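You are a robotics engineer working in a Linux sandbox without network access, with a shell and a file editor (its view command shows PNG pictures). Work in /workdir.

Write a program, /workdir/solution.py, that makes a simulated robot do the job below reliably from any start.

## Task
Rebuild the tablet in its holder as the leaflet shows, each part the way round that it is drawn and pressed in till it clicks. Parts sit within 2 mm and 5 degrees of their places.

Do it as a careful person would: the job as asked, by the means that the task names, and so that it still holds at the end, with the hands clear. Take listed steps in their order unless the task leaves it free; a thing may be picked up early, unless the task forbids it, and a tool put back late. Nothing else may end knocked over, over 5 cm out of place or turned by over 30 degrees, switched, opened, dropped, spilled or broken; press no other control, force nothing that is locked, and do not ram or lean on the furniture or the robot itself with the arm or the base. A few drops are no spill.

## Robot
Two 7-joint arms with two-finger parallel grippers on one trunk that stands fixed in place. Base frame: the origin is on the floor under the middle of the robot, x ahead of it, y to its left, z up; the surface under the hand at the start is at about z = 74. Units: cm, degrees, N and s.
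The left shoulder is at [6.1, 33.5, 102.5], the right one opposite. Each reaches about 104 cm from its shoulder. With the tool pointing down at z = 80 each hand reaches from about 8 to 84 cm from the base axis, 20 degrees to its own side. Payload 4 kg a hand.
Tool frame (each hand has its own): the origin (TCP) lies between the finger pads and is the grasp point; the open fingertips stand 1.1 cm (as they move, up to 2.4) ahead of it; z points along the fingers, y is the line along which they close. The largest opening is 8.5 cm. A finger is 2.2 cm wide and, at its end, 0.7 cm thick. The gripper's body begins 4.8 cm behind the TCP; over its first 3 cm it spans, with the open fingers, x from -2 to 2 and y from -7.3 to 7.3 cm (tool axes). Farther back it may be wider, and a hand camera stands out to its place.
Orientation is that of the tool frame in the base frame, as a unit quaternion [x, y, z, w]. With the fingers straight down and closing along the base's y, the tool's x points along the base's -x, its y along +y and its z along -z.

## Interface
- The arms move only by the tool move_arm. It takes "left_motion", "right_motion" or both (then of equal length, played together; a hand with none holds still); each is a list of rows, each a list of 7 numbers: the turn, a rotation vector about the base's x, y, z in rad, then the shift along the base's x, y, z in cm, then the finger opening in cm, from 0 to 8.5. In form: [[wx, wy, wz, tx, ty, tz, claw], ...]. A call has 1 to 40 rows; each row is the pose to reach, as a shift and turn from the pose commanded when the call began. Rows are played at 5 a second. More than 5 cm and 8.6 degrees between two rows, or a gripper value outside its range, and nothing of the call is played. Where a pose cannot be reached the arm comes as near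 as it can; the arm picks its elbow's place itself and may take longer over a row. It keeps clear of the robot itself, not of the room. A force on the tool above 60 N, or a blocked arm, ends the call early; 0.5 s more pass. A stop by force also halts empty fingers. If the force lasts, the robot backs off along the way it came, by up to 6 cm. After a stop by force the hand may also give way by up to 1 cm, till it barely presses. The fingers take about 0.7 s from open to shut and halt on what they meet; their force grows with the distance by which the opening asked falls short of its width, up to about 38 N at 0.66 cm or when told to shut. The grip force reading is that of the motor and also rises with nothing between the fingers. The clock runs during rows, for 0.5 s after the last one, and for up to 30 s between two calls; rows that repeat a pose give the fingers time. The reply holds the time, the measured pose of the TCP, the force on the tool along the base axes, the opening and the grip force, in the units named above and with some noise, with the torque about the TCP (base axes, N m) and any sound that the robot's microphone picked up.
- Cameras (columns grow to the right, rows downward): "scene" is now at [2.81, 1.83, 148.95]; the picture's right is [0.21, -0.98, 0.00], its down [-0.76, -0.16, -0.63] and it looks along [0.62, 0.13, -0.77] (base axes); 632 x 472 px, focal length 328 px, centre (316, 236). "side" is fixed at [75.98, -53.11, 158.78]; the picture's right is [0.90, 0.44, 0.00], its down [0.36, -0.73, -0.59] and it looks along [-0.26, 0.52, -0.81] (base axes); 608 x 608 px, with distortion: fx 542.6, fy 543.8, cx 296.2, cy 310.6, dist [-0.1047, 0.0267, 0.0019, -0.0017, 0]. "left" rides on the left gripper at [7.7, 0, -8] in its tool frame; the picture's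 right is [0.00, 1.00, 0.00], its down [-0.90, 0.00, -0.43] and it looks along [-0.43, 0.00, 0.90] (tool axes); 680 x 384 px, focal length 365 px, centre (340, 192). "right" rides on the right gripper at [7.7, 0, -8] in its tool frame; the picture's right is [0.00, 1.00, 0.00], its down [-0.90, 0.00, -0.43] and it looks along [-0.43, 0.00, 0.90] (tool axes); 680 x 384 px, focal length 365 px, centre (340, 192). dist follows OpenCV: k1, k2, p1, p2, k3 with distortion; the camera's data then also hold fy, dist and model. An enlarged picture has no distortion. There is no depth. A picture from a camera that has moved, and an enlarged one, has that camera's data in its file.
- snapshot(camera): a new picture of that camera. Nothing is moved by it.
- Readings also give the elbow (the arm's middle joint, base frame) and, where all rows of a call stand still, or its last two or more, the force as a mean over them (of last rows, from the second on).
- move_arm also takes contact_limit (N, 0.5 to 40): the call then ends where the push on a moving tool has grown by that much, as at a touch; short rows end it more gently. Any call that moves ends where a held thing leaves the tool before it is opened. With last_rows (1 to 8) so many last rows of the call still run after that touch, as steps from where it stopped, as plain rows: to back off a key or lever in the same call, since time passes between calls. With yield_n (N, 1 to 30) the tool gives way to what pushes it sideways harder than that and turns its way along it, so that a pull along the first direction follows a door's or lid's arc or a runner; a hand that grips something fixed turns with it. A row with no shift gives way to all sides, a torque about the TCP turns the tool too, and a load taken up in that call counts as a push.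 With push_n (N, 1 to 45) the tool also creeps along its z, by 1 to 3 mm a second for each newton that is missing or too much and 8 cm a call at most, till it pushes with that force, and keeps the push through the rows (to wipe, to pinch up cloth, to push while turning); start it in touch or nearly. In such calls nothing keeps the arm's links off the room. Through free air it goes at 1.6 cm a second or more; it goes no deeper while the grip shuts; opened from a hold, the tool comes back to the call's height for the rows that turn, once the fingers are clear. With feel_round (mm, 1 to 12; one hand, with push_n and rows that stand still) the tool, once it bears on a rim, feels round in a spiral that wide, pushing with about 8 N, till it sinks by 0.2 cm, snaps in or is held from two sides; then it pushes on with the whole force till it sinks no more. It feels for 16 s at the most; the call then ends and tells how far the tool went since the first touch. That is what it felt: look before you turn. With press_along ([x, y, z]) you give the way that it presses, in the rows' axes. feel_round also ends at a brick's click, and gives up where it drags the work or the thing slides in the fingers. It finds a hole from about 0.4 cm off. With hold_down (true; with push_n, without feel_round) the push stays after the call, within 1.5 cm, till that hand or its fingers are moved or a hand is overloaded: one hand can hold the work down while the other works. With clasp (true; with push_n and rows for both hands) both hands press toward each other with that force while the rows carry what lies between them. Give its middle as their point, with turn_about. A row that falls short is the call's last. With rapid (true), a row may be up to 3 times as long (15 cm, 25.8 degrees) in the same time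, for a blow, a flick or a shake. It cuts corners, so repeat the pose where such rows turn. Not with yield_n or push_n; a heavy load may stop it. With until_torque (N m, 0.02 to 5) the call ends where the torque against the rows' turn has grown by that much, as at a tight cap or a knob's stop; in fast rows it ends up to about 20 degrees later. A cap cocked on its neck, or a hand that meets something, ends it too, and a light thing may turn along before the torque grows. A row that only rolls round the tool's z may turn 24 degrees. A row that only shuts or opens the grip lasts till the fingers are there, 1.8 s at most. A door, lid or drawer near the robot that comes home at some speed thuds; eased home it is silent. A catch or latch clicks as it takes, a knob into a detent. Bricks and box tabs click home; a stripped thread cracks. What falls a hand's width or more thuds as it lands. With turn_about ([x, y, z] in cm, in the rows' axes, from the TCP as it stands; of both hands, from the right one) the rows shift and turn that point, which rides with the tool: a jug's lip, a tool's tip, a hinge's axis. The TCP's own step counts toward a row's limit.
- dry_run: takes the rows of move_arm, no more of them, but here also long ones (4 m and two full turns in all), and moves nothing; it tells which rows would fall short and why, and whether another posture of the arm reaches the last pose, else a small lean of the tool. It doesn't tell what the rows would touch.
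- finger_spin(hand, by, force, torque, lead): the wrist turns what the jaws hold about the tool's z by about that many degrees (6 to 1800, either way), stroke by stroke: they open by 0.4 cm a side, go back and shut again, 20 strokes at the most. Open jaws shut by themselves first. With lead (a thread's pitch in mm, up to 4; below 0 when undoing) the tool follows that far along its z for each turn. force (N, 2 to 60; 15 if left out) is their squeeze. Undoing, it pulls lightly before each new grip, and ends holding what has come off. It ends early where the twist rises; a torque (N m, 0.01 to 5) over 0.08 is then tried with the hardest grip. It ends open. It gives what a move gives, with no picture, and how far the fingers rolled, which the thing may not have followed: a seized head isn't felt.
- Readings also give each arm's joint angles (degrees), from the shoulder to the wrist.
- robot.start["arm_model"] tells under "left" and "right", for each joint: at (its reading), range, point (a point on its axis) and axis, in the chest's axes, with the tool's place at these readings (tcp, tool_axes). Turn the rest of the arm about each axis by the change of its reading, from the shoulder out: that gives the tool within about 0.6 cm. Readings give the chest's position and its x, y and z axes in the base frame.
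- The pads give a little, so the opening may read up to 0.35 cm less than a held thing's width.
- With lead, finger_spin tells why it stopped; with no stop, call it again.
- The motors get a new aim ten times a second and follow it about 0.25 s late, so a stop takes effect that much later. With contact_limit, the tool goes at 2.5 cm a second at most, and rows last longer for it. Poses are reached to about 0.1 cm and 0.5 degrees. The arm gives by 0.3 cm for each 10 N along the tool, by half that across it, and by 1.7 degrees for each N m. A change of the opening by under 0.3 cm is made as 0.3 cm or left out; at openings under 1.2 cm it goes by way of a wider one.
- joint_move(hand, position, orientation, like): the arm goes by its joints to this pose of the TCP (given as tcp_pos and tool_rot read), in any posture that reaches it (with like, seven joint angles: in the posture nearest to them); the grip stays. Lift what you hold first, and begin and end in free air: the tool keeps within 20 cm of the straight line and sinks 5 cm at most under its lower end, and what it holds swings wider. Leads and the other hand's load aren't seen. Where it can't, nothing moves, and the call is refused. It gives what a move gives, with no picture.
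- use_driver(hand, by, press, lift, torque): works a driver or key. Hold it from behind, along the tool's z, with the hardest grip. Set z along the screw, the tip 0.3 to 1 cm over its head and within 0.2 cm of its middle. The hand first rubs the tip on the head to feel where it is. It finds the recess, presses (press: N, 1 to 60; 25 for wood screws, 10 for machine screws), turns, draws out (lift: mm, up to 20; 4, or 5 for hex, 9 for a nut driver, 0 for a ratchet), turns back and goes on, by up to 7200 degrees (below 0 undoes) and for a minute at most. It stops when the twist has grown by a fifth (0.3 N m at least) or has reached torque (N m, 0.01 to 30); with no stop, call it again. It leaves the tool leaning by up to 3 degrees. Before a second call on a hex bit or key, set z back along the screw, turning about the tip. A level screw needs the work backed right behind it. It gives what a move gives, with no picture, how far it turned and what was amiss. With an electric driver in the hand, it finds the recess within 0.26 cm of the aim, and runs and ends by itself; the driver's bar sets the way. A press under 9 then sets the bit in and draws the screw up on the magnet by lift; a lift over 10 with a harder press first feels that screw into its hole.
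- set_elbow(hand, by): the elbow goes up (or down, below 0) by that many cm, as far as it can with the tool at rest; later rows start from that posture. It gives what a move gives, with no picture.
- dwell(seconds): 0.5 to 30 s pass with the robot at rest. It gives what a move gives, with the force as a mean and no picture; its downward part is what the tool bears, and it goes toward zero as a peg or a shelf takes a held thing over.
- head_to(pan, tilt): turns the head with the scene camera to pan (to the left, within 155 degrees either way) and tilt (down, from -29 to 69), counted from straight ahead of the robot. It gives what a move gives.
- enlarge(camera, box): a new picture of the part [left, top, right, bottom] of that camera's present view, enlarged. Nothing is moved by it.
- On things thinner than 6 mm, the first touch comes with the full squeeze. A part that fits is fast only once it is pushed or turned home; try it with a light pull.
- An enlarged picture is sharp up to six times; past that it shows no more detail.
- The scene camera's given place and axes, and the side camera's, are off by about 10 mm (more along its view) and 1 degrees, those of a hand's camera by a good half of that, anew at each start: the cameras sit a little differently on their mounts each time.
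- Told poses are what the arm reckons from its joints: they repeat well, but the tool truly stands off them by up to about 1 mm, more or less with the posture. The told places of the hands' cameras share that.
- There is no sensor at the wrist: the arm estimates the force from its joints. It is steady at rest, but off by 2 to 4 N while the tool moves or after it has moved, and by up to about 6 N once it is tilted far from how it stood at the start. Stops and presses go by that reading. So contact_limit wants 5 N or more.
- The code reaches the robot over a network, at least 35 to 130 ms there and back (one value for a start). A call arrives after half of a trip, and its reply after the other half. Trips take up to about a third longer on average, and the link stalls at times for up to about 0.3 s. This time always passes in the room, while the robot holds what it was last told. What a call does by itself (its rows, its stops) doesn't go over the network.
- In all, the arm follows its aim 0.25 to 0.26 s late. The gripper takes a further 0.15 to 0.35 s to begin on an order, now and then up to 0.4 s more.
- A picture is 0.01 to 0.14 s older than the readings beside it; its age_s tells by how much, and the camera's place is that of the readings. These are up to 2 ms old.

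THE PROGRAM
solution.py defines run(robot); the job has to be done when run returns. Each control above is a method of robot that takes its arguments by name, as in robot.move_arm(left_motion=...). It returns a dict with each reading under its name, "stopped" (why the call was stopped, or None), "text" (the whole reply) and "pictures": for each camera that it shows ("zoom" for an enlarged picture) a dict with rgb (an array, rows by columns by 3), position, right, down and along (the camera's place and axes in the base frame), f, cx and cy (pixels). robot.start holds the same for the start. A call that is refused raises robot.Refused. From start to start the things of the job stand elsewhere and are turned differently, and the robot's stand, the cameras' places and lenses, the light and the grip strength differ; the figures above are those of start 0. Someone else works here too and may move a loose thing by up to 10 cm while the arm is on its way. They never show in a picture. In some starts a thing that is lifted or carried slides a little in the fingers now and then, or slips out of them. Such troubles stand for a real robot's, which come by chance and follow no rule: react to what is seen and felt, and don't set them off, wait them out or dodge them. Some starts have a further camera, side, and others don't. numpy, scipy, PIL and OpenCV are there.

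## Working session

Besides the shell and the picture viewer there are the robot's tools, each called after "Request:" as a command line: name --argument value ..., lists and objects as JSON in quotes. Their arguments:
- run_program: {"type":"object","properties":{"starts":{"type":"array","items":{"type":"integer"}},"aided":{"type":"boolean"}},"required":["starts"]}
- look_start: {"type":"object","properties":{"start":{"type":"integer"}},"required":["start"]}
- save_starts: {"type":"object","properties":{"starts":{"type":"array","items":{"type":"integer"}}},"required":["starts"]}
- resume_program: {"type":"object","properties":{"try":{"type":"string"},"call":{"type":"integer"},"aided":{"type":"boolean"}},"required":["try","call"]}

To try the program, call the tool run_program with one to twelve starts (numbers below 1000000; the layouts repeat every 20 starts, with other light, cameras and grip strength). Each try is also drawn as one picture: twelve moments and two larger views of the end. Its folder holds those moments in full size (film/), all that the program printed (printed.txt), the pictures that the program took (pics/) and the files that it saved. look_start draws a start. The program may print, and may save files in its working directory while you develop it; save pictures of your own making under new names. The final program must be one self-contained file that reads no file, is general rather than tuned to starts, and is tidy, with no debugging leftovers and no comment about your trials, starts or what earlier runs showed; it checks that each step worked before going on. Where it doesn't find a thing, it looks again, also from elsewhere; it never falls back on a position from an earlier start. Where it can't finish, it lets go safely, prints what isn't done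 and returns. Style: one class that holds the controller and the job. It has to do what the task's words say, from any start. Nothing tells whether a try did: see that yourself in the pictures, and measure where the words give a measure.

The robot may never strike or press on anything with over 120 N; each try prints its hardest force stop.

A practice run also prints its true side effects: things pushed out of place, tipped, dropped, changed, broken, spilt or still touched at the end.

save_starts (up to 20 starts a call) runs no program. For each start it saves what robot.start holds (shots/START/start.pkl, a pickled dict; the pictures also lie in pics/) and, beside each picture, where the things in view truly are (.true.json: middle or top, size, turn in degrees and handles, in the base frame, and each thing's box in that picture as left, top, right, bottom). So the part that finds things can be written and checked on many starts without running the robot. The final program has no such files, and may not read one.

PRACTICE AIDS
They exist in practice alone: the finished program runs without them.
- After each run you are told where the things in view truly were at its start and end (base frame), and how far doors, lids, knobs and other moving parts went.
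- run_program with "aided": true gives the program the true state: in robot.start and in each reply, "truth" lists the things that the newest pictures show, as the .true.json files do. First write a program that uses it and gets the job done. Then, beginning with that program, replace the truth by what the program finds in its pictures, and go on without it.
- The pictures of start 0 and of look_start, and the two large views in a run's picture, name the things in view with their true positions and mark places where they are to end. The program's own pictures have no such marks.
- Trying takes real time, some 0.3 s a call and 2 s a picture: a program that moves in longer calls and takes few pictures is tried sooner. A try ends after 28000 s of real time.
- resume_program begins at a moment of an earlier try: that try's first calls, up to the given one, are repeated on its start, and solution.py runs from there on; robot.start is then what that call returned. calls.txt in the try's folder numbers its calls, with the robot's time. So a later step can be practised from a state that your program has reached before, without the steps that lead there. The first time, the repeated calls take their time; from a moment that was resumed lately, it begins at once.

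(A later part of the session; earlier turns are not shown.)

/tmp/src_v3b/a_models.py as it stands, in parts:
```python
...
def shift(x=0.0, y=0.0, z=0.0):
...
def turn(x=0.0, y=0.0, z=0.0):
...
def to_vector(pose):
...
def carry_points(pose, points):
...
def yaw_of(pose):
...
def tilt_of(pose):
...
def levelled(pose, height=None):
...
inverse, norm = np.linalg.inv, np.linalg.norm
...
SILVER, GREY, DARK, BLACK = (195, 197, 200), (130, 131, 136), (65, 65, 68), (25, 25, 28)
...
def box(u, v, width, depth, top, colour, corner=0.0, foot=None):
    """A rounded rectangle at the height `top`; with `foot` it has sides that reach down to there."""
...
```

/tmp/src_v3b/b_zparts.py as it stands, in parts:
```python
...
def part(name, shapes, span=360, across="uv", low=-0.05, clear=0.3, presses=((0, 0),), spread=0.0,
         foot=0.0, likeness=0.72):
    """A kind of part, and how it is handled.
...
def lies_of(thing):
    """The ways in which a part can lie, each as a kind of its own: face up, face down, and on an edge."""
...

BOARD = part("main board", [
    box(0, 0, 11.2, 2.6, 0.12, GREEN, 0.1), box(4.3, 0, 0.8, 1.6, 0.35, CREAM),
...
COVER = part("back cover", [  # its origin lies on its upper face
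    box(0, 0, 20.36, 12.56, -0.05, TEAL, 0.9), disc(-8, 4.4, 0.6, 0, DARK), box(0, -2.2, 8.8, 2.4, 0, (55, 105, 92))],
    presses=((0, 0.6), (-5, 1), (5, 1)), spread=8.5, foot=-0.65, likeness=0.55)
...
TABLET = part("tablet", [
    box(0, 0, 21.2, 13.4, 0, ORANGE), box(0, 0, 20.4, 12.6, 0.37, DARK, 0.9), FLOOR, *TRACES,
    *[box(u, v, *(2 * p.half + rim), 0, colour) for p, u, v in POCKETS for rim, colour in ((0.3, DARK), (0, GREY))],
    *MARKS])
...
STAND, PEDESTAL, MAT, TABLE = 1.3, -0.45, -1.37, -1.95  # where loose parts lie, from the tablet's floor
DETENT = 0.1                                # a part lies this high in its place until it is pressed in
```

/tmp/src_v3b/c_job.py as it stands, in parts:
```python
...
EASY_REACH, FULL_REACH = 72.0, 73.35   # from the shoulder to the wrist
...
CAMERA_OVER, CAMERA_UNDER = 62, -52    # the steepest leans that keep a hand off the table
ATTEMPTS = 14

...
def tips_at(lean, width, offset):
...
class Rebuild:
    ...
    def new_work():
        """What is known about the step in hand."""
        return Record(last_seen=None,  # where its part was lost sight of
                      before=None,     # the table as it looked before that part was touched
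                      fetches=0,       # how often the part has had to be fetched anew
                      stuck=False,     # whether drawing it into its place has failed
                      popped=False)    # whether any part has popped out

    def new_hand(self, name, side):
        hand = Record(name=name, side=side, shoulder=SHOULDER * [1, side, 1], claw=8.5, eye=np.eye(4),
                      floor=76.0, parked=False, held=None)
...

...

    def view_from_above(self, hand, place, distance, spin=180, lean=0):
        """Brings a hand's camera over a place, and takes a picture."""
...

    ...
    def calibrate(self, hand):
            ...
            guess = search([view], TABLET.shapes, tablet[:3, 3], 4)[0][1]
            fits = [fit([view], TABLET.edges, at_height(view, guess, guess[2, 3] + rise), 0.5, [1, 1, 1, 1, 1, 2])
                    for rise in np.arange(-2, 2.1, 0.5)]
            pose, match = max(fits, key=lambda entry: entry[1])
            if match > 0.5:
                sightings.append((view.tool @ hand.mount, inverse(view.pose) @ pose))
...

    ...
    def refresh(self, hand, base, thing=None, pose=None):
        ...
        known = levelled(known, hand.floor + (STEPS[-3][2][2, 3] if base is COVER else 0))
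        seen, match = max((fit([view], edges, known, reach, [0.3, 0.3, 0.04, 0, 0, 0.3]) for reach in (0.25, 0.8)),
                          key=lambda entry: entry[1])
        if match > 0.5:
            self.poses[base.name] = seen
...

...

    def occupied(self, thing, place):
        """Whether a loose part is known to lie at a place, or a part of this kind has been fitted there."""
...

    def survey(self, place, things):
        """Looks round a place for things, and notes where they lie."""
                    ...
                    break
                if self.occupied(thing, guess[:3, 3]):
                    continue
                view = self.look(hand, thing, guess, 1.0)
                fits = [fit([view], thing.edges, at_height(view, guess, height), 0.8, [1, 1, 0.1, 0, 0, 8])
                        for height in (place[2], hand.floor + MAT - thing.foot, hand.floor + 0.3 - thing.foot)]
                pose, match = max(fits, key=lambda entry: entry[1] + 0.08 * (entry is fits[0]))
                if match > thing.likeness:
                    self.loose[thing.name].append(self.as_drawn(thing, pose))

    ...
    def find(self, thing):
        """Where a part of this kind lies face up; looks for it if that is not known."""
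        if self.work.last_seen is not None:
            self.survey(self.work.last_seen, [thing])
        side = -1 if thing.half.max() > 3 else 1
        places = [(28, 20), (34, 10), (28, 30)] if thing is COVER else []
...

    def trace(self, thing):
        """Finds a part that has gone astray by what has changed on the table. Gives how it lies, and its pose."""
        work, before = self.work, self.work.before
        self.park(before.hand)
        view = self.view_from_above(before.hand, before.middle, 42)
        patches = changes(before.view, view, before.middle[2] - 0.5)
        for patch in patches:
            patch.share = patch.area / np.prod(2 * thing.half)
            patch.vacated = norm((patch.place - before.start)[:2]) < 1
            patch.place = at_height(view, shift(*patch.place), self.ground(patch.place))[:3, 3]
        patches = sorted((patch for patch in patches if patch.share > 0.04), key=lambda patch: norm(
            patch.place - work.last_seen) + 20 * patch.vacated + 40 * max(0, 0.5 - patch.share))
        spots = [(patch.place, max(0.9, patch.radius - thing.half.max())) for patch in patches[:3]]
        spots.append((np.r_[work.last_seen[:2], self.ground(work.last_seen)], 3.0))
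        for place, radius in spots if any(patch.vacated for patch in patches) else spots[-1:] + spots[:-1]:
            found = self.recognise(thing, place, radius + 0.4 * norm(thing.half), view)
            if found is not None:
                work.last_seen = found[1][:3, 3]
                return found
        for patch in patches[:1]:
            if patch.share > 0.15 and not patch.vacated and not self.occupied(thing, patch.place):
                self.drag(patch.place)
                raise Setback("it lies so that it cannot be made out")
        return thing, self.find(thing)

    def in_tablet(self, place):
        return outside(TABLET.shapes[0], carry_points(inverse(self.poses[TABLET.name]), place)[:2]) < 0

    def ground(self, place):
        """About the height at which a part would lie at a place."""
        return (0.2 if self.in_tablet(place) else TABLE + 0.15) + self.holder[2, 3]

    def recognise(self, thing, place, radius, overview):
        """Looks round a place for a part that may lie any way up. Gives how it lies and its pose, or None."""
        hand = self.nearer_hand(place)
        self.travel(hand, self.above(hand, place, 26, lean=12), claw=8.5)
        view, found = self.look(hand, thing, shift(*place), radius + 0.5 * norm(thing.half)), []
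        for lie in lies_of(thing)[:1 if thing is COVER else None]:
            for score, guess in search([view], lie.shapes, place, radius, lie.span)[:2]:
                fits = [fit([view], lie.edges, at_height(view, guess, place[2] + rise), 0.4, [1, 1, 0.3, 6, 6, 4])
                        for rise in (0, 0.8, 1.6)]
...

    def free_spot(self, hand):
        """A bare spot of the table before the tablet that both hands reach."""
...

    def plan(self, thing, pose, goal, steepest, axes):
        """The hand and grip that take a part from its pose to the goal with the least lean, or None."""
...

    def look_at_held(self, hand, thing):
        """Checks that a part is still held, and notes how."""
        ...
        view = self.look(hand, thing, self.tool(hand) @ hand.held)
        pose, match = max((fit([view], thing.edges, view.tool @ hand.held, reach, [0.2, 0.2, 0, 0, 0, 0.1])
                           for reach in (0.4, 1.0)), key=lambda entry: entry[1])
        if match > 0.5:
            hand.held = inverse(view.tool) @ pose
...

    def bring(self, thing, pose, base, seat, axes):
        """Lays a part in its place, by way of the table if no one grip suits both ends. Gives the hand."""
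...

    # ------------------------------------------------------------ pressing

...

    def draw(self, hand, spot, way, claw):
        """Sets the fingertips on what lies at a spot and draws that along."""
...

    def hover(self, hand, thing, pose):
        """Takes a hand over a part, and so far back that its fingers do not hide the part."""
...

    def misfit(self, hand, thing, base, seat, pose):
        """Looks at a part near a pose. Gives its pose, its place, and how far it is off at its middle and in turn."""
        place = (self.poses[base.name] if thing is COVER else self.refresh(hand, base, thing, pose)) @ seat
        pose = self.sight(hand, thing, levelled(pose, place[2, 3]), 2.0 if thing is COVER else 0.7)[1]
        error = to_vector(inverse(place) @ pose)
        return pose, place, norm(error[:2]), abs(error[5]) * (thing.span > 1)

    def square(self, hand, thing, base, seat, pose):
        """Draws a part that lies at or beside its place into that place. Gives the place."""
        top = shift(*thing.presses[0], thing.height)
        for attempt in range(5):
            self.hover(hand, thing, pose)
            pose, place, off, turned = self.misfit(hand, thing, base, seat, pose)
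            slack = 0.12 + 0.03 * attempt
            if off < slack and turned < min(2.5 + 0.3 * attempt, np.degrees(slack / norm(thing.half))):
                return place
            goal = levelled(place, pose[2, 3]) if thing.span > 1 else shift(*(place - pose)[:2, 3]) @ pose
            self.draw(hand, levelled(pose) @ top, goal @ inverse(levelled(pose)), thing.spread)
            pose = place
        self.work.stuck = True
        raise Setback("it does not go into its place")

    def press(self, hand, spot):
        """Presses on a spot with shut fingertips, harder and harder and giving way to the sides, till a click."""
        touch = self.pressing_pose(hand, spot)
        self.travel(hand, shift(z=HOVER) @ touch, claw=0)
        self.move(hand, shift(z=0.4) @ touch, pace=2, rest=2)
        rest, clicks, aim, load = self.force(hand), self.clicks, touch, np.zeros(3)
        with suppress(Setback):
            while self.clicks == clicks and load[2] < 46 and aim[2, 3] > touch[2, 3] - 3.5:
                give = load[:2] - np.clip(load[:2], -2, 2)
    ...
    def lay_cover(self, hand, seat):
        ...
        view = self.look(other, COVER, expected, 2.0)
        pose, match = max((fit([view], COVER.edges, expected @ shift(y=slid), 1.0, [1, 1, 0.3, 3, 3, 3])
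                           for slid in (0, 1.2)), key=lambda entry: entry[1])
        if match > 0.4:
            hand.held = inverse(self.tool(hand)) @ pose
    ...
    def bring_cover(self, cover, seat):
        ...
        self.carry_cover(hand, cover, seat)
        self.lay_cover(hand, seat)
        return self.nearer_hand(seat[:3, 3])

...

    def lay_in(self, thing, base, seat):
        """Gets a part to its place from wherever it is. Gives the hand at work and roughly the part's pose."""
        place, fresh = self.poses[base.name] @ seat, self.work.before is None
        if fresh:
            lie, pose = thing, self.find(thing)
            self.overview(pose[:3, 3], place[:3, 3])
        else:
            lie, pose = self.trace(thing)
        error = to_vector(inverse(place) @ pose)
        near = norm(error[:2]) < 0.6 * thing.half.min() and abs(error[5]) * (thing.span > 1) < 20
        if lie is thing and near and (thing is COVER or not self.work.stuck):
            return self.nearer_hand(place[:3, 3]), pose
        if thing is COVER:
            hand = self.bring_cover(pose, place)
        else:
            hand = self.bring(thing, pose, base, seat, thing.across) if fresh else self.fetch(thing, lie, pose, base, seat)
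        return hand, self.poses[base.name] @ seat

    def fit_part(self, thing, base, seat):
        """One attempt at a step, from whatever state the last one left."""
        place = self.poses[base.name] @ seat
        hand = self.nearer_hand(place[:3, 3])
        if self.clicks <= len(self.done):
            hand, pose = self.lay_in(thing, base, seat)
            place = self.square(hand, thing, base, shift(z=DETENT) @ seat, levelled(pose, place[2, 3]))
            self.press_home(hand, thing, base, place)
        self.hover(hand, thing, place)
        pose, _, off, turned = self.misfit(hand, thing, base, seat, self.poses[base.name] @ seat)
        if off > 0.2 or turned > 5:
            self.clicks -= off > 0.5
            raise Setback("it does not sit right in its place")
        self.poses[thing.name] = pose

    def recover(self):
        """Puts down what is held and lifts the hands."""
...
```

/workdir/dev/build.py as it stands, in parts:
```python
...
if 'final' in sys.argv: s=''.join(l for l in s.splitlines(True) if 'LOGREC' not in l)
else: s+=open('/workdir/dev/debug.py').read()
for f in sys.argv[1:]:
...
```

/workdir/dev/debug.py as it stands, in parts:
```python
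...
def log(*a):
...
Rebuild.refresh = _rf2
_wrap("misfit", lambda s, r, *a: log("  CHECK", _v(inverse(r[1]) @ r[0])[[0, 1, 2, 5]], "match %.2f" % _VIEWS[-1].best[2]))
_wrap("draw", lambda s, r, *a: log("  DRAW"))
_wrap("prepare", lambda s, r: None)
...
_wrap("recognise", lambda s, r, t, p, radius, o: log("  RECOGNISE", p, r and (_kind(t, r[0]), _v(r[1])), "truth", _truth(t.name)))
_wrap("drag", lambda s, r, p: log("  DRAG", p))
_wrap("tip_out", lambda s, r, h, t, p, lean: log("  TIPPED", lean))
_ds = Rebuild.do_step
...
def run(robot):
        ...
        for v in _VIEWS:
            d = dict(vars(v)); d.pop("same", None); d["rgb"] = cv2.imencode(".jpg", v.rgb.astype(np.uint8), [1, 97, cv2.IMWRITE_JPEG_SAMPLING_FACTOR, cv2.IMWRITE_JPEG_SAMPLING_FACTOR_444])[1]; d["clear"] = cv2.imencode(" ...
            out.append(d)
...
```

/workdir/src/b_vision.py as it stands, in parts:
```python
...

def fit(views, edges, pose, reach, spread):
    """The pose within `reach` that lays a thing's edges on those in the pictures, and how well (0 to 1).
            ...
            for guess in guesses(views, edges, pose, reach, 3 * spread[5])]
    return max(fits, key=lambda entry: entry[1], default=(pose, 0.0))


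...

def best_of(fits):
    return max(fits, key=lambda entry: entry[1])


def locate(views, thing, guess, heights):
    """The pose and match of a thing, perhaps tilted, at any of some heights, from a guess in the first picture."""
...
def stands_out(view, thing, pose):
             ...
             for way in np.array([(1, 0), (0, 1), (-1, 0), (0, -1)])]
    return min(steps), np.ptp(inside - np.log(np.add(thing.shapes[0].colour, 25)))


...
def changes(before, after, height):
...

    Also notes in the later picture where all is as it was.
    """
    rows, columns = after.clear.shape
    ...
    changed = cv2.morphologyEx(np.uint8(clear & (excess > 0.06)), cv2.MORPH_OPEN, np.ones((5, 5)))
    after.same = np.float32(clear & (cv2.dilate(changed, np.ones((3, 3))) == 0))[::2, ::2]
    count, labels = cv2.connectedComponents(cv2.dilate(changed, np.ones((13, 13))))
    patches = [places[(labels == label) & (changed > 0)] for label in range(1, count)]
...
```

View /workdir/dev/a.png

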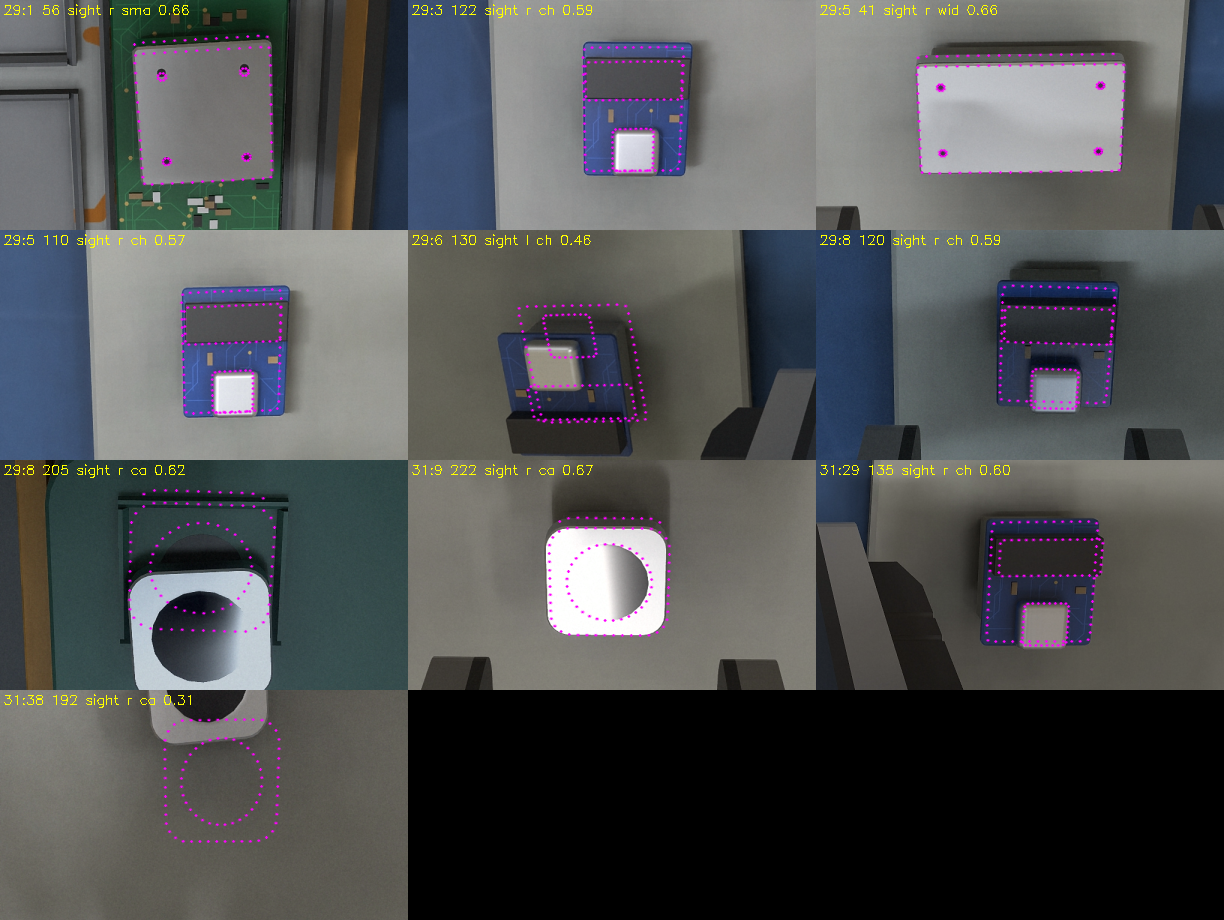

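```bash
cd /workdir && python3 - <<'E'
import sys; sys.path.insert(0,'dev')
from ed import Ed
e=Ed('src/b_vision.py')
e.rep('''    return min(steps), np.ptp(inside - np.log(np.add(thing.shapes[0].colour, 25)))
''','''    return min(steps) > 0.2 and np.ptp(inside - np.log(np.add(thing.shapes[0].colour, 25))) < 0.55


def clutter(view, pose, half):
    """The share of a level rectangle in which a picture shows edges, as of mats, stands and rims."""
    light = np.log(softened(view, pose[:3, 3], 0.08) + 25)
    edges = np.float32(cv2.morphologyEx(light, cv2.MORPH_GRADIENT, np.ones((3, 3))).max(2) > 0.1) * view.clear
    return sample(edges, project(view, carry_points(pose, floor_grid(half, 6)))).mean()
''')
e.rep('''    return max(fits, key=lambda entry: entry[1], default=(pose, 0.0))
''','''    return best_of(fits or [(pose, 0.0)])
''')
e.rep('''def best_of(fits):
    return max(fits, key=lambda entry: entry[1])


''','')
e.rep('''def fit(views, edges, pose, reach, spread):''','''def best_of(fits):
    return max(fits, key=lambda entry: entry[1])


def fit(views, edges, pose, reach, spread):''')
e.rep('''    Also notes in the later picture where all is as it was.
''','''    Also marks them in the later picture.
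''')
e.rep('''    after.same = np.float32(clear & (cv2.dilate(changed, np.ones((3, 3))) == 0))[::2, ::2]
''','''    after.changed = np.float32(cv2.dilate(changed, np.ones((3, 3))))[::2, ::2]
''')
e.save()

e=Ed('src/b_zparts.py')
e.rep('''BOARD = part("main board"''','''def block_round(thing, pose):
    """The upright block that a tilted part fills, with some room below it, and that block's pose."""
    corners = carry_points(inverse(levelled(pose)) @ pose, corners_of(thing, 0))
    low, high = corners.min(0) - (0, 0, 0.3), corners.max(0)
    width, depth, height = high - low
    block = part(thing.name, [box(0, 0, width, depth, (height + thing.height + 0.3) / 2, GREY)])
    return block, levelled(pose) @ shift(*(low + high)[:2] / 2, low[2])


BOARD = part("main board"''')
e.save()

e=Ed('src/c_job.py')
e.rep('''ATTEMPTS = 14''','''ATTEMPTS = 24''')
e.between('''        return Record(last_seen=None,''','''    def new_hand''','''        return Record(last_seen=None,      # where its part was lost sight of
                      before=None,         # the table as it looked before that part was touched
                      astray=np.zeros(3),  # where the part lay when it was last found again
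                      tries=0,             # how often it has been found there
                      stuck=False,         # whether drawing it into its place has failed
                      popped=False)        # whether any part has popped out

''')
e.rep('''    def view_from_above(self''','''    def beside(self, hand, over):
        """A second stand for a camera, a little way from a tool pose."""
        ways = [np.r_[(over[:3, :3] @ way)[:2], 0] for way in ((-6, 0, 0), (1, -6, 0), (1, 6, 0))]
        return min((shift(*way) @ over for way in ways if norm(way) > 4),
                   key=lambda stand: abs(self.stretch(hand, stand) - 50))

    def view_from_above(self''')
e.rep('''            fits = [fit([view], TABLET.edges, at_height(view, guess, guess[2, 3] + rise), 0.5, [1, 1, 1, 1, 1, 2])
                    for rise in np.arange(-2, 2.1, 0.5)]
            pose, match = max(fits, key=lambda entry: entry[1])
''','''            pose, match = best_of(fit([view], TABLET.edges, at_height(view, guess, height), 0.5, [1, 1, 1, 1, 1, 2])
                                  for height in guess[2, 3] + np.arange(-2, 2.1, 0.5))
''')
e.rep('''        seen, match = max((fit([view], edges, known, reach, [0.3, 0.3, 0.04, 0, 0, 0.3]) for reach in (0.25, 0.8)),
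                          key=lambda entry: entry[1])
''','''        seen, match = best_of(fit([view], edges, known, reach, [0.3, 0.3, 0.04, 0, 0, 0.3]) for reach in (0.25, 0.8))
''')
e.between('''    def occupied(self''','''    def survey(self''','''    def in_tablet(self, place, margin=0.0):
        return outside(TABLET.shapes[0], carry_points(inverse(self.poses[TABLET.name]), place)[:2]) < margin

    def occupied(self, place):
        """Whether the tablet or a loose part is known to lie at a place."""
        return self.in_tablet(place, 0.5) or any(
            outside(other.shapes[0], carry_points(inverse(pose), place)[:2]) < 0.1
            for other, _, _ in STEPS for pose in self.loose[other.name])

''')
e.rep('''                if self.occupied(thing, guess[:3, 3]):
                    continue
''','''                if self.occupied(guess[:3, 3]):
                    continue
''')
e.rep('''                        for height in (place[2], hand.floor + MAT - thing.foot, hand.floor + 0.3 - thing.foot)]
                pose, match = max(fits, key=lambda entry: entry[1] + 0.08 * (entry is fits[0]))
''','''                        for height in (place[2], hand.floor + (MAT + TABLE) / 2 - thing.foot)]
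                pose, match = max(fits, key=lambda entry: entry[1] + 0.12 * (entry is fits[0]))
''')
e.rep('''        if self.work.last_seen is not None:
            self.survey(self.work.last_seen, [thing])
        side =''','''        side =''')
e.between('''    def trace(self''','''    def free_spot''','''    def trace(self, thing):
        """Finds a part that has gone astray by what has changed on the table. Gives how it lies, and its pose."""
        work, before = self.work, self.work.before
        self.park(before.hand)
        view = self.view_from_above(before.hand, before.middle, 42)
        patches = changes(before.view, view, before.middle[2] - 0.5)
        for patch in patches:
            patch.share = patch.area / np.prod(2 * thing.half)
            patch.vacated = norm((patch.place - before.start)[:2]) < 1
            patch.place = at_height(view, shift(*patch.place), self.ground(patch.place))[:3, 3]
        patches = sorted((patch for patch in patches if patch.share > 0.04), key=lambda patch: norm(
            patch.place - work.last_seen) + 20 * patch.vacated + 40 * max(0, 0.5 - patch.share))
        spots = [(patch.place, max(0.9, patch.radius - thing.half.max())) for patch in patches[:3]]
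        for place, radius in spots + [(np.r_[work.last_seen[:2], self.ground(work.last_seen)], 3.0)]:
            found = self.recognise(thing, place, radius + 0.4 * norm(thing.half), view)
            if found is not None:
                work.last_seen = found[1][:3, 3]
                return found
        self.survey(work.last_seen, [thing])
        for patch in patches[:1]:
            if self.missing(thing) and patch.share > 0.15 and not patch.vacated and self.count_try(patch.place) < 5:
                self.drag(shift(*patch.place), np.full(2, thing.half.min()), work.tries)
                raise Setback("it lies so that it cannot be made out")
        return thing, self.find(thing)

    def ground(self, place):
        """About the height at which a part would lie at a place."""
        return (0.2 if self.in_tablet(place) else TABLE + 0.4) + self.holder[2, 3]

    def recognise(self, thing, place, radius, overview):
        """Looks round a place for a part that may lie any way up. Gives how it lies and its pose, or None."""
        hand, views, found = self.nearer_hand(place), [], [(1.15, None)]
        over = self.above(hand, place, 26, lean=12)
        for stand in (over, self.beside(hand, over)):
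            self.travel(hand, stand, claw=8.5)
            views.append(self.look(hand, thing, shift(*place), radius + 0.5 * norm(thing.half)))
        for lie in lies_of(thing)[:1 if thing is COVER else None]:
            for score, guess in search(views[:1], lie.shapes, place, radius, lie.span)[:2]:
                if score < 0.3:
                    continue
                pose, match = locate(views, lie, guess, hand.floor + np.arange(-2.1, 2, 0.4))
                face = carry_points(pose, floor_grid(lie.half, 8) + [0, 0, lie.height])
                middle, new = face.mean((0, 1)), sample(overview.changed, project(overview, face)).mean() > 0.3
                if lie is thing:
                    shows = score > 0.4 and markings(views, thing, pose) > 0.45
                else:
                    shows = stands_out(views[0], lie, pose)
                    if abs(middle[2] - hand.floor - PEDESTAL) < 0.3:  # it may be an empty stand
                        shows &= new and norm((middle - self.work.before.start)[:2]) > 0.8
                sunk = self.in_tablet(middle, -0.4) and pose[2, 3] < hand.floor - 0.4
                possible = shows and match > 0.68 and not sunk and (new or not self.occupied(middle))
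                LOGREC(thing, lie, score, match, new, possible, pose)
                if possible:
                    found.append((score + match + 0.3 * (lie is thing), (lie, self.as_drawn(lie, pose))))
        return max(found, key=lambda entry: entry[0])[1]

    def sight(self, hand, thing, pose, margin=1.0, depth=0.0):
        """Looks at a part that should lie near a pose, within `depth` of its height. Gives the picture and its pose."""
        view = self.look(hand, thing, pose, margin)
        spread = [1, 1, 0.15, 0.7, 0.4, 3] if thing is COVER else [1, 1, depth, 0, 0, 5]
        fits = [fit([view], thing.edges, pose, 0.8 * margin, spread)]
        if fits[0][1] < thing.likeness:
            view = self.look(hand, thing, pose, margin + 1.5)
            guess = self.as_drawn(thing, search([view], thing.shapes, pose[:3, 3], margin + 1, thing.span)[0][1])
            fits.append(fit([view], thing.edges, guess, 0.4, spread))
        pose, match = best_of(fits)
        if match < 0.75 * thing.likeness:
            raise Setback("it does not lie where it should")
        return view, pose

    def measure(self, hand, thing, pose, over):
        """A lying part's exact pose, from two pictures; the hand ends `over` it."""
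        views, rays = [], []
        for stand in (self.beside(hand, over), over):
            self.travel(hand, stand)
            view, pose = self.sight(hand, thing, pose, depth=0.3)
            views.append(view)
            rays.append((pose[:3, 3] - view.pose[:3, 3], view.pose[:3, 3]))
        (first, start), (second, end) = rays
        pose[:3, 3] = end + np.linalg.lstsq(np.c_[second, -first], start - end, rcond=None)[0][0] * second
        pose, match = fit(views, thing.edges, pose, 0.15, [0.3, 0.3, 0.3, 0, 0, 2])
        if match < 0.6 or not TABLE - 0.3 < pose[2, 3] + thing.foot - hand.floor < 2:
            raise Setback("it does not lie flat where it was seen")
        for height in hand.floor + np.array([PEDESTAL, MAT, TABLE]):
            if abs(pose[2, 3] - height) < 0.15:
                pose = at_height(views[-1], pose, (pose[2, 3] + height) / 2)
        return pose

''')
e.between('''    def plan(self''','''    def look_at_held''','''    def plan(self, thing, pose, goal, steepest, axes, aside=np.eye(4)):
        """The hand and grip that take a part from its pose to the goal with the least lean, or None."""
        plans = []
        low = thing.low if abs(pose[2, 3] - self.holder[2, 3] - PEDESTAL) < 0.4 else min(-0.06, thing.low + 0.2)
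        for hand, axis, flip, lean, roll in itertools.product(
                self.hands, axes, (0, 180), range(-steepest, steepest + 1, 2), (0, -3, 3, -6, 6)):
            grip, width = grip_on(thing, axis, flip, lean, low - 0.003 * abs(lean), roll)
            ends = [shift(z=HOVER) @ end @ aside @ grip for end in (pose, goal)]
            stretch = max(self.stretch(hand, end) for end in ends)
            if stretch <= FULL_REACH and all(self.reaches(hand, end, FULL_REACH) for end in ends):
                wrists = [self.posture(hand, end)[1] for end in ends]
                cost = (max(lean, -2 * lean) + 8 * abs(roll) + 2 * hand.parked + 8 * max(0, stretch - EASY_REACH)
                        + 0.02 * abs(wrists[0] - wrists[1]) + 0.01 * abs(wrists[0] - 180)
                        + 0.03 * max(0, 30 - min(wrists), max(wrists) - 270))
                plans.append(Record(cost=cost, hand=hand, grip=aside @ grip, width=width))
        return min(plans, key=lambda plan: plan.cost, default=None)

    def approach(self, pose, plan):
        """Takes the open hand to where it will come at a part from."""
        if plan is None:
            raise Setback("it is out of reach")
        over = shift(z=HOVER) @ pose @ plan.grip
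        if over[2, 2] > -0.7:
            over = shift(z=2.5) @ pose @ plan.grip @ shift(z=-HOVER)
        self.travel(plan.hand, over, claw=min(8.5, plan.width + 0.8))
        return over

    def grasp(self, thing, pose, plan, slack):
        """Feels down beside a part and shuts the fingers on it; its width is known to within `slack`."""
        hand, target = plan.hand, pose @ plan.grip
        self.feel(hand, target, 9)
        short = self.tool(hand)[2, 3] - target[2, 3]
        if short > thing.height - 0.12:
            raise Setback("there is no room for the fingers")
        self.move(hand, shift(z=max(0, short - 0.15)) @ target, claw=plan.width - slack - 0.05, rest=3)
        if not self.holds(hand) or abs(self.width(hand) - plan.width) > slack:
            raise Setback("the grip missed it")

    def pick(self, thing, pose, plan):
        """Measures a lying part, grips it, notes how it sits in the fingers and lifts it."""
        over, hand = self.approach(pose, plan), plan.hand
        pose = self.measure(hand, thing, pose, over)
        lifted = shift(z=max(1.2, hand.floor + CARRY - pose[2, 3])) @ pose @ plan.grip
        self.move(hand, lifted, rest=0)
        self.grasp(thing, pose, plan, 0.25)
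        view = self.look(hand, thing, pose)
        squared = pose @ turn(z=yaw_of(inverse(pose) @ view.tool @ inverse(plan.grip)))
        pose, match = fit([view], thing.edges, squared, 0.3, [0.2, 0.2, 0, 0, 0, 0.1])
        if match < 0.5:
            raise Setback("the grip missed it")
        hand.held = inverse(view.tool) @ pose
        self.move(hand, lifted, pace=0.7, rest=0)

''')
e.rep('''        pose, match = max((fit([view], thing.edges, view.tool @ hand.held, reach, [0.2, 0.2, 0, 0, 0, 0.1])
                           for reach in (0.4, 1.0)), key=lambda entry: entry[1])
''','''        pose, match = best_of(fit([view], thing.edges, view.tool @ hand.held, reach, [0.2, 0.2, 0, 0, 0, 0.1])
                              for reach in (0.4, 1.0))
''')
e.between('''    def bring(self''','''    # ------------------------------------------------------------ pressing''','''    def bring(self, thing, pose, base, seat):
        """Lays a part in its place, by way of the table if no one grip suits both ends. Gives the hand."""
        goal, axes = shift(z=DETENT) @ seat, thing.across
        place = self.poses[base.name] @ goal
        plan = self.plan(thing, pose, place, 16, axes)
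        if cost_of(plan) > (99 if thing is BOARD else 20):
            spot = self.free_spot(self.nearer_hand(pose[:3, 3]))
            relays = [(self.plan(thing, pose, rest, 30, axes), self.plan(thing, rest, place, 30, axes), rest)
                      for rest in (spot @ turn(z=yaw) for yaw in (0, 70, -70))]
            first, second, rest = min(relays, key=lambda relay: cost_of(*relay[:2]))
            if cost_of(first, second) + 10 < cost_of(plan):
                self.pick(thing, pose, first)
                pose, plan = self.set_down(first.hand, thing, rest), second
        self.pick(thing, pose, plan)
        self.set_down(plan.hand, thing, goal, base)
        return plan.hand

    # ------------------------------------------------------------ parts that have gone astray

    def count_try(self, place):
        """How often the part has been found at this place before."""
        work = self.work
        work.tries = work.tries + 1 if norm((place - work.astray)[:2]) < 0.8 else 0
        work.astray = place
        return work.tries

    def drag(self, top, half, choice):
        """Draws a part by its top towards open ground: the best way, or one that is next best."""
        tablet, place = self.poses[TABLET.name], top[:3, 3]
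        u, v, _ = carry_points(inverse(tablet), place)
        homeward = tablet[:2, :2] @ ((3.1 * np.sign(u) - u, -1.5 - v) if self.in_tablet(place) else (-u, -14 - v))
        lure = 0.04 * homeward / norm(homeward) + 0.5 * top[:2, 2]
        ways = sorted((turn(z=angle)[:2, 0] for angle in range(0, 360, 45)), key=lambda way: np.mean([
            clutter(self.work.before.view, shift(*far * way) @ levelled(top), half + 0.5) for far in (1.3, 2.6)]) - lure @ way)
        way = ways[2 * choice % 7]
        spot = shift(*place[:2] + way * min(0.6, 0.7 * half.min()), place[2]) @ turn(z=yaw_of(tablet))
        self.draw(self.nearer_hand(place), spot, shift(*2.6 * way), 0, 0.5)

    def grips_by_room(self, lie, block, pose):
        """The ways to grip a block, as axis and shift from its middle; those with most room for the fingers first."""
        grips = []
        for (axis, across), side in itertools.product(zip("uv", np.eye(2)), (0, -1, 1)):
            along = across[::-1]
            aside = shift(*side * along * max(0.75, 0.6 * block.half @ along))
            fingers = [pose @ aside @ shift(*way * across * (block.half + 0.65)) for way in (-1, 1)]
            cost = max(clutter(self.work.before.view, finger, 0.55 * across + 1.1 * along) for finger in fingers)
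            if block.half @ across < 3.9:
                grips.append((cost + 0.03 * abs(side) + 0.03 * (axis not in lie.across), axis, aside))
        return [grip[1:] for grip in sorted(grips, key=lambda grip: grip[0])]

    def clear_away(self, block, pose, axis, aside, rests):
        """Takes whatever fills a block to one of some poses on open ground. Gives that pose."""
        plan, rest = min(((self.plan(block, pose, rest, 30, axis, aside), rest) for rest in rests),
                         key=lambda entry: cost_of(entry[0]))
        over, hand = self.approach(pose, plan), plan.hand
        self.grasp(block, pose, plan, 0.4)
        hand.held = inverse(plan.grip)
        self.move(hand, shift(z=-2) @ over, pace=0.5, contact_limit=12)
        return self.set_down(hand, block, rest)

    def turning_spot(self, spot, across):
        """The hand that can lean far over at a spot, its heading there, and how a part has to lie for it."""
        hand = max(self.hands, key=lambda each: norm(spot[:3, 3] - each.shoulder))
        for angle in (25, 15, 5, -5):
            heading = shift(*spot[:3, 3]) @ turn(z=-angle * hand.side)
            if self.stretch(hand, heading @ turn(z=180) @ tips_at(CAMERA_OVER, 2, 0)) > 38:
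                break
        return hand, heading, heading @ turn(z=-90 * (across == "u"))

    def turn_over(self, hand, thing, lie, pose, heading):
        """Grips a part that stands on an edge or lies face down, leans the hand far over and lets it topple."""
        across = lie.across[0]
        first, last = (0, CAMERA_OVER) if lie.height > thing.height else (CAMERA_OVER, CAMERA_UNDER)
        grip, width = grip_on(lie, across, 180, first, -0.08)
        to_end = max(0, lie.half["vu".index(across)] - 0.9) * grip[:2, 2]
        self.pick(lie, pose, Record(hand=hand, grip=shift(*-to_end) @ grip, width=width))
        target = heading @ turn(z=180 * (last > 0)) @ tips_at(last, self.width(hand), 0)
        foot = carry_points(target @ hand.held, corners_of(lie, 0))[:, 2].min()
        target = shift(z=0.1 + max(0, heading[2, 3] - foot)) @ target
        height = max(hand.floor + 5, target[2, 3] + 3)
        self.move(hand, *[shift(z=height - end[2, 3]) @ end for end in (hand.aim, target)], pace=3.0)
        self.feel(hand, target)
        self.release(hand, 1.2)

    def fetch(self, thing, lie, pose, base, seat):
        """Lays a part that has gone astray in its place; tries another way each time. Gives the hand."""
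        rounds, tries = divmod(self.count_try(pose[:3, 3]), 3)
        block, upright = block_round(lie, pose)
        grips = self.grips_by_room(lie, block, upright)
        if tries == 2 or not grips:
            self.drag(pose @ shift(z=lie.height), block.half, rounds)
            raise Setback("it had to be drawn clear")
        axis, aside = grips[(2 * rounds + tries) % len(grips)]
        if lie is not thing:
            hand, heading, rest = self.turning_spot(self.free_spot(self.nearer_hand(pose[:3, 3])), lie.across[0])
            self.clear_away(block, upright, axis, aside, [rest, rest @ turn(z=180)])
            self.turn_over(hand, thing, lie, rest, heading)
            self.work.tries = -1
            raise Setback("it had to be turned over")
        if tilt_of(pose) > 6 or aside[:2, 3].any() or axis not in thing.across:
            spot = self.free_spot(self.nearer_hand(pose[:3, 3]))
            pose = self.clear_away(block, upright, axis, aside, [spot @ turn(z=yaw) for yaw in (0, 70, -70)])
        self.work.stuck = False
        return self.bring(thing, levelled(pose), base, seat)

''')
e.between('''    def draw(self''','''    def hover(self''','''    def draw(self, hand, spot, way, claw, depth):
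        """Sets the fingertips on what lies at a spot, presses as far as `depth` and draws that along."""
        touch = self.pressing_pose(hand, spot, claw)
        self.travel(hand, shift(z=HOVER) @ touch, claw=claw)
        if not self.feel(hand, self.dive(hand, 0.35) @ touch, 8):
            depth += 0.25
        if depth > 0.35:
            self.move(hand, self.dive(hand, depth - 0.35) @ hand.aim, pace=0.3)
        with suppress(Setback):
            self.move(hand, way @ hand.aim, pace=0.12 + 0.05 * norm(to_vector(inverse(touch) @ way @ touch)[:3]),
                      rest=2, contact_limit=14)
        self.lift(hand)

''')
e.between('''    def misfit(self''','''    def press(self''','''    def misfit(self, hand, thing, base, seat, pose):
        """Looks at a part near a pose: where it and its place are, how far it is off and turned, and if it is face up."""
        self.hover(hand, thing, pose)
        place = (self.poses[base.name] if thing is COVER else self.refresh(hand, base, thing, pose)) @ seat
        view, pose = self.sight(hand, thing, levelled(pose, place[2, 3]), 2.0 if thing is COVER else 0.7)
        error = to_vector(inverse(place) @ pose)
        return Record(pose=pose, place=place, way=-error[:2], off=norm(error[:2]),
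                      turned=abs(error[5]) * (thing.span > 1), face_up=markings([view], thing, pose) > 0.3)

    def square(self, hand, thing, base, seat, pose, sure):
        """Draws a part that lies at or beside its place into that place, harder while it sticks. Gives the place."""
        depth, last = 0.35, np.inf
        for attempt in range(6):
            seen = self.misfit(hand, thing, base, seat, pose)
            if not (sure or seen.face_up):
                raise Setback("it does not seem to lie face up")
            slack = 0.12 + 0.025 * attempt
            if seen.off < slack and seen.turned < min(2.5 + 0.3 * attempt, np.degrees(slack / norm(thing.half))):
                return seen.place
            depth, last = min(1.2, depth + 0.4 * (seen.off > max(slack, 0.7 * last))), seen.off
            u, v = thing.presses[0]
            if thing is COVER and depth > 0.35:  # this eases its leading edge, which may have sunk behind the wall
                v = -4.9 * np.sign(seen.way[1])
            pose, lying = seen.place, levelled(seen.pose)
            goal = levelled(pose, lying[2, 3]) if thing.span > 1 else shift(*(pose - lying)[:2, 3]) @ lying
            self.draw(hand, lying @ shift(u, v, thing.height), goal @ inverse(lying), thing.spread, depth)
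        self.work.stuck = True
        raise Setback("it does not go into its place")

''')
e.rep('''        pose, match = max((fit([view], COVER.edges, expected @ shift(y=slid), 1.0, [1, 1, 0.3, 3, 3, 3])
                           for slid in (0, 1.2)), key=lambda entry: entry[1])
''','''        pose, match = best_of(fit([view], COVER.edges, expected @ shift(y=slid), 1.0, [1, 1, 0.3, 3, 3, 3])
                              for slid in (0, 1.2))
''')
e.rep('''        self.lay_cover(hand, seat)
''','''        self.lay_cover(hand, seat @ shift(y=0.15))  # too far is easier to put right than too near
''')
e.between('''    def lay_in(self''','''    def recover(self''','''    def lay_in(self, thing, base, seat):
        """Gets a part to its place from wherever it is. Gives the hand at work, and the pose if it lay there already."""
        place, fresh = self.poses[base.name] @ seat, self.work.before is None
        if fresh:
            lie, pose = thing, self.find(thing)
            self.overview(pose[:3, 3], place[:3, 3])
        else:
            lie, pose = self.trace(thing)
        error = to_vector(inverse(place) @ pose)
        far, angle = (8, 60) if thing is BOARD else (0.6 * thing.half.min(), 20)
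        near = norm(error[:2]) < far and abs(error[5]) * (thing.span > 1) < angle and self.in_tablet(pose[:3, 3])
        if lie is thing and near and (thing is COVER or not self.work.stuck):
            return self.nearer_hand(place[:3, 3]), levelled(pose, place[2, 3])
        if thing is COVER:
            return self.bring_cover(pose, place), None
        return self.bring(thing, pose, base, seat) if fresh else self.fetch(thing, lie, pose, base, seat), None

    def fit_part(self, thing, base, seat):
        """One attempt at a step, from whatever state the last one left."""
        hand = self.nearer_hand(carry_points(self.poses[base.name], seat[:3, 3]))
        if self.clicks <= len(self.done):
            hand, found = self.lay_in(thing, base, seat)
            pose = self.poses[base.name] @ seat if found is None else found
            place = self.square(hand, thing, base, shift(z=DETENT) @ seat, pose, found is not None)
            self.press_home(hand, thing, base, place)
        seen = self.misfit(hand, thing, base, seat, self.poses[base.name] @ seat)
        if seen.off > 0.2 or seen.turned > 5:
            self.clicks -= seen.off > 0.5
            raise Setback("it does not sit right in its place")
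        self.poses[thing.name] = seen.pose

''')
e.save()

e=Ed('dev/debug.py')
e.rep('''_wrap("misfit", lambda s, r, *a: log("  CHECK", _v(inverse(r[1]) @ r[0])[[0, 1, 2, 5]], "match %.2f" % _VIEWS[-1].best[2]))''','''_wrap("misfit", lambda s, r, *a: log("  CHECK", _v(inverse(r.place) @ r.pose)[[0, 1, 2, 5]], "match %.2f" % _VIEWS[-1].best[2], "" if r.face_up else "NOT FACE UP"))''')
e.rep('''_wrap("drag", lambda s, r, p: log("  DRAG", p))
_wrap("tip_out", lambda s, r, h, t, p, lean: log("  TIPPED", lean))''','''_wrap("drag", lambda s, r, p, h, c: log("  DRAG", p[:3, 3], c))
_wrap("turn_over", lambda s, r, *a: log("  TIPPED"))
_wrap("clear_away", lambda s, r, *a: log("  CLEARED"))
_wrap("grips_by_room", lambda s, r, lie, b, p: log("  GRIPS", s.work.tries, [a + "%+.1f" % q[:2, 3].sum() for a, q in r], "half", b.half, "at", _v(p)))''')
e.rep('''_wrap("draw", lambda s, r, *a: log("  DRAW"))''','''_wrap("draw", lambda s, r, h, p, way, c, d: log("  DRAW", (way @ p - p)[:2, 3], d))''')
e.rep('d.pop("same", None)','d.pop("changed", None)')
e.save()
E
sed -n '/def recover/,/def prepare/p' src/c_job.py | head -3; grep -n "same\b" src/*.py | head; sed -n 1,200p dev/mock.py | cut -c1-170 | head -150
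```

```text
    def recover(self):
        """Puts down what is held and lifts the hands."""
        for hand in self.hands:
src/b_zparts.py:9:    span: the turn after which it looks the same; across: the axes along which the jaws may close;
src/c_job.py:328:        """Of the poses in which a part looks the same, the first from the way it is drawn."""
src/c_job.py:384:        self.park(hand)  # coming from there, the arm casts the same shadow each time
# kinematic mock for smoke tests. usage: mock.py START [fault words: slip=N move=N off=N]
import sys,os,json,glob,time
os.makedirs('/tmp/mock%s'%sys.argv[1],exist_ok=True); os.chdir('/tmp/mock%s'%sys.argv[1])
exec(compile(open('/workdir/solution.py').read(),'solution.py','exec'))
F=dict(a.split('=') for a in sys.argv[2:])
NAMES={'antenna module':'antenna','tablet battery':'battery'}
KINDS={s[0].name:s[0] for s in STEPS}
TAB={0:(60,12),9:(70,12),13:(70,7),15:(65,-3)}
class Mock:
    class Refused(Exception): pass
    def __init__(s,n):
        seen={}
        for f in glob.glob('/workdir/shots/%d/pics/*.true.json'%n):
            d=json.load(open(f)); d=d['things'] if isinstance(d,dict) else d
            for t in d: seen[(t['name'],tuple(t['centre']))]=t
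        s.parts=[]
        for t in seen.values():
            k=KINDS[NAMES.get(t['name'],t['name'])]
            s.parts.append(Record(kind=k,pose=shift(*t['centre'][:2],77.25 if k is COVER else 75.51)@turn(z=t['yaw']),seated=False))
        bats=[p for p in s.parts if p.kind is BATTERY]
        s.parts.append(Record(kind=PLATE,pose=shift(*(bats[0].pose[:3,3]+bats[1].pose[:3,3])/2)@turn(z=yaw_of(bats[0].pose))@shift(0,-8.3),seated=False))
        s.tab=shift(*TAB[n],75.96)@turn(z=-90)
        s.h={n:Record(aim=shift(45,12*k,105)@DOWN,pose=shift(45,12*k,105)@DOWN,w=8.5,held=None,F=0,g=0) for n,k in(('left',1),('right',-1))}
        s.t=0; s.start=s.read(); s.picks=0
    def read(s,text=''):
        r=dict(time_s=s.t,stopped=None,text=text,pictures={})
        for n,h in s.h.items():
            r.update({n+'_tcp_pos':h.pose[:3,3].tolist(),n+'_tool_rot':Rotation.from_matrix(h.pose[:3,:3]).as_quat().tolist(),n+'_force':[0,0,h.F],n+'_grip_width':h.w,n+'
        return r
    def dwell(s,seconds): return s.read()
    def joint_move(s,hand,position,orientation,like):
        p=shift(*position); p[:3,:3]=Rotation.from_quat(orientation).as_matrix(); s.h[hand].aim=s.h[hand].pose=p; return s.read()
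    def seat(s,p):
        c=[(s.tab@(STEPS[0][2] if b is BOARD else STEPS[-3][2] if b is COVER else np.eye(4))@q) for k,b,q in STEPS if k is p.kind]
        return min(c,key=lambda q:norm(q[:3,3]-p.pose[:3,3]))
    def drop(s,p,flip=False):
        if tilt_of(p.pose)>100 or flip:
            p.up=getattr(p,'up',None) or p.kind; p.kind=lies_of(p.up)[int(F.get('lie',1))] if p.kind is p.up else p.up
        elif tilt_of(p.pose)>45 and hasattr(p,'up'): p.kind=p.up
        if p.kind is not getattr(p,'up',p.kind) or tilt_of(p.pose)>45: p.pose=levelled(p.pose,74.01); return
        q=s.seat(p); d=norm(q[:2,3]-p.pose[:2,3])
        p.pose=levelled(p.pose,q[2,3]+0.1 if d<3 else (76.3 if abs(carry_points(inverse(s.tab),p.pose[:3,3])[:2]/[10.6,6.7]).max()<1 else 74.01)-p.kind.foot)
        if p.kind is COVER and d<4: p.pose=q@shift(0.2,-0.3,0.1)
    def move_arm(s,left_motion=None,right_motion=None,**o):
        text=''
        for n,m in(('left',left_motion),('right',right_motion)):
            if not m: continue
            h=s.h[n]; base=h.aim; assert len(m)<=40
            for r in m:
                s.t+=.2; p=base.copy(); p[:3,:3]=Rotation.from_rotvec(r[:3]).as_matrix()@base[:3,:3]; p[:3,3]+=r[3:6]
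                d=to_vector(inverse(h.aim)@p); assert norm(d[:3])<=5 and norm(d[3:])<=8.6 and 0<=r[6]<=8.5,(d,r)
                st=Rebuild.stretch(Record(shoulder=SHOULDER*[1,1 if n=='left' else -1,1]),p)
                if st>73.6: text='short'; print('SHORT',n,st)
                old=h.pose; h.aim=p; ground,on=74.0,None; pt=carry_points(p,(0,0,2.3))
                if abs(carry_points(inverse(s.tab),pt)[:2]/[10.2,6.3]).max()<1: ground=75.96
                for q in s.parts:
                    if h.held is None and q.kind is getattr(q,'up',q.kind) and (h.w<0.6 or h.w<2*q.kind.half[0]-1.5 and abs(p[:3,1]@q.pose[:3,0])>.9 and q.kind.spread) an
                pen=max(0,ground-lowest(p,h.w)); h.pose=shift(z=pen)@p; was=h.F; h.F=pen*11
                if on and not on.seated and 0<h.F<8 and was>2: on.pose=levelled(levelled(h.pose@DOWN)@inverse(levelled(old@DOWN))@on.pose,on.pose[2,3])
                if on and not on.seated and h.F>15 and norm(s.seat(on)[:2,3]-on.pose[:2,3])<.3: on.seated=True; on.pose=s.seat(on); text+='heard: snap\n'
                if h.held is None:
                    for q in s.parts:
                        l=carry_points(inverse(q.pose),pt)
                        if q.kind is COVER: w=.65; near=r[6]==0 and norm(l-[0,-4.3,-.3])<1.5 and p[2,2]>-.9
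                        else: w=1.2 if q.kind is MOTOR else 2*abs((inverse(q.pose)@p)[:2,1])@q.kind.half; near=norm(l[:2])<1.6 and abs(l[2])<.6+1.2*(p[2,2]>-.7)
                        if near and r[6]<w<h.w and not q.seated:
                            h.held=q; h.w=w; h.g=18; s.picks+=1; h.rel=inverse(h.pose)@q.pose; h.rows=0
                            if q.kind is COVER: h.rel=inverse(shift(*NEAR_EDGE)@SIDEWAYS@shift(0,THICKNESS/2,1.9-tip(THICKNESS)))
                if h.held is None: h.w=r[6]
                else:
                    h.held.pose=h.pose@h.rel; h.rows+=1
                    if F.get('off')==str(s.picks) and r[6]>h.w: h.held.pose=h.held.pose@shift(.5,.3)@turn(z=8)
                    if r[6]>h.w or F.get('slip')==str(s.picks) and h.rows==int(F.get('row',14)): s.drop(h.held,'lie' in F and r[6]<h.w); h.held=None; h.w=r[6]; h.g=0
        s.t+=.5; return s.read(text)
    def snapshot(s,camera): return dict(text='',pictures={camera:s.render(camera,[0,0,680,384])})
    def enlarge(s,camera,box): return dict(text='',pictures={'zoom':s.render(camera,box)})
    def render(s,n,b):
        cam=np.eye(4); cam[:3,:3]=np.array([[0,1,0],[-.9023,0,-.431],[-.431,0,.9023]]).T; cam[:3,3]=7.6,0,-8; cam=s.h[n].pose@cam
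        k=680/(b[2]-b[0]); v=Record(pose=cam@shift(.1,-.2,.3),f=365*k,centre=(np.array([340,192])-b[:2])*k)
        im=np.full((768,1360,3),(60,85,140),np.uint8)
        def paint(pose,shapes):
            for q in shapes:
                o=outline(q,.2)[0]; pts=np.vstack([np.c_[o,np.full(len(o),z)] for z in (q.top,q.top if q.foot is None else q.foot)])
                if q.corner==0: pts=np.array([[*(q.middle+q.half*(a,c)),q.top] for a in(-1,1) for c in(-1,1)])
                for pp,c in ((pts,.7),(pts[pts[:,2]==q.top],1)):
                    px=project(v,carry_points(pose,pp))*2-.5
                    if abs(px).max()<2e4: cv2.fillConvexPoly(im,cv2.convexHull((px*16).astype(np.int32)),[c*x for x in q.colour],cv2.LINE_8,4)
        paint(s.tab,TABLET.shapes+SCREWS)
        for p in sorted(s.parts,key=lambda p:p.pose[2,3]): paint(p.pose,p.kind.shapes)
        im=cv2.GaussianBlur(cv2.resize(im,(680,384),interpolation=cv2.INTER_AREA),(0,0),.6)
        return dict(rgb=im,position=cam[:3,3],right=cam[:3,0],down=cam[:3,1],along=cam[:3,2],f=v.f,cx=v.centre[0],cy=v.centre[1])
m=Mock(int(sys.argv[1])); 'last' in F and STEPS.__setitem__(slice(int(F['last']),-3),[]); run(m); print('seated',sum(p.seated for p in m.parts),'of',len(m.parts),'t',m.t)
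```

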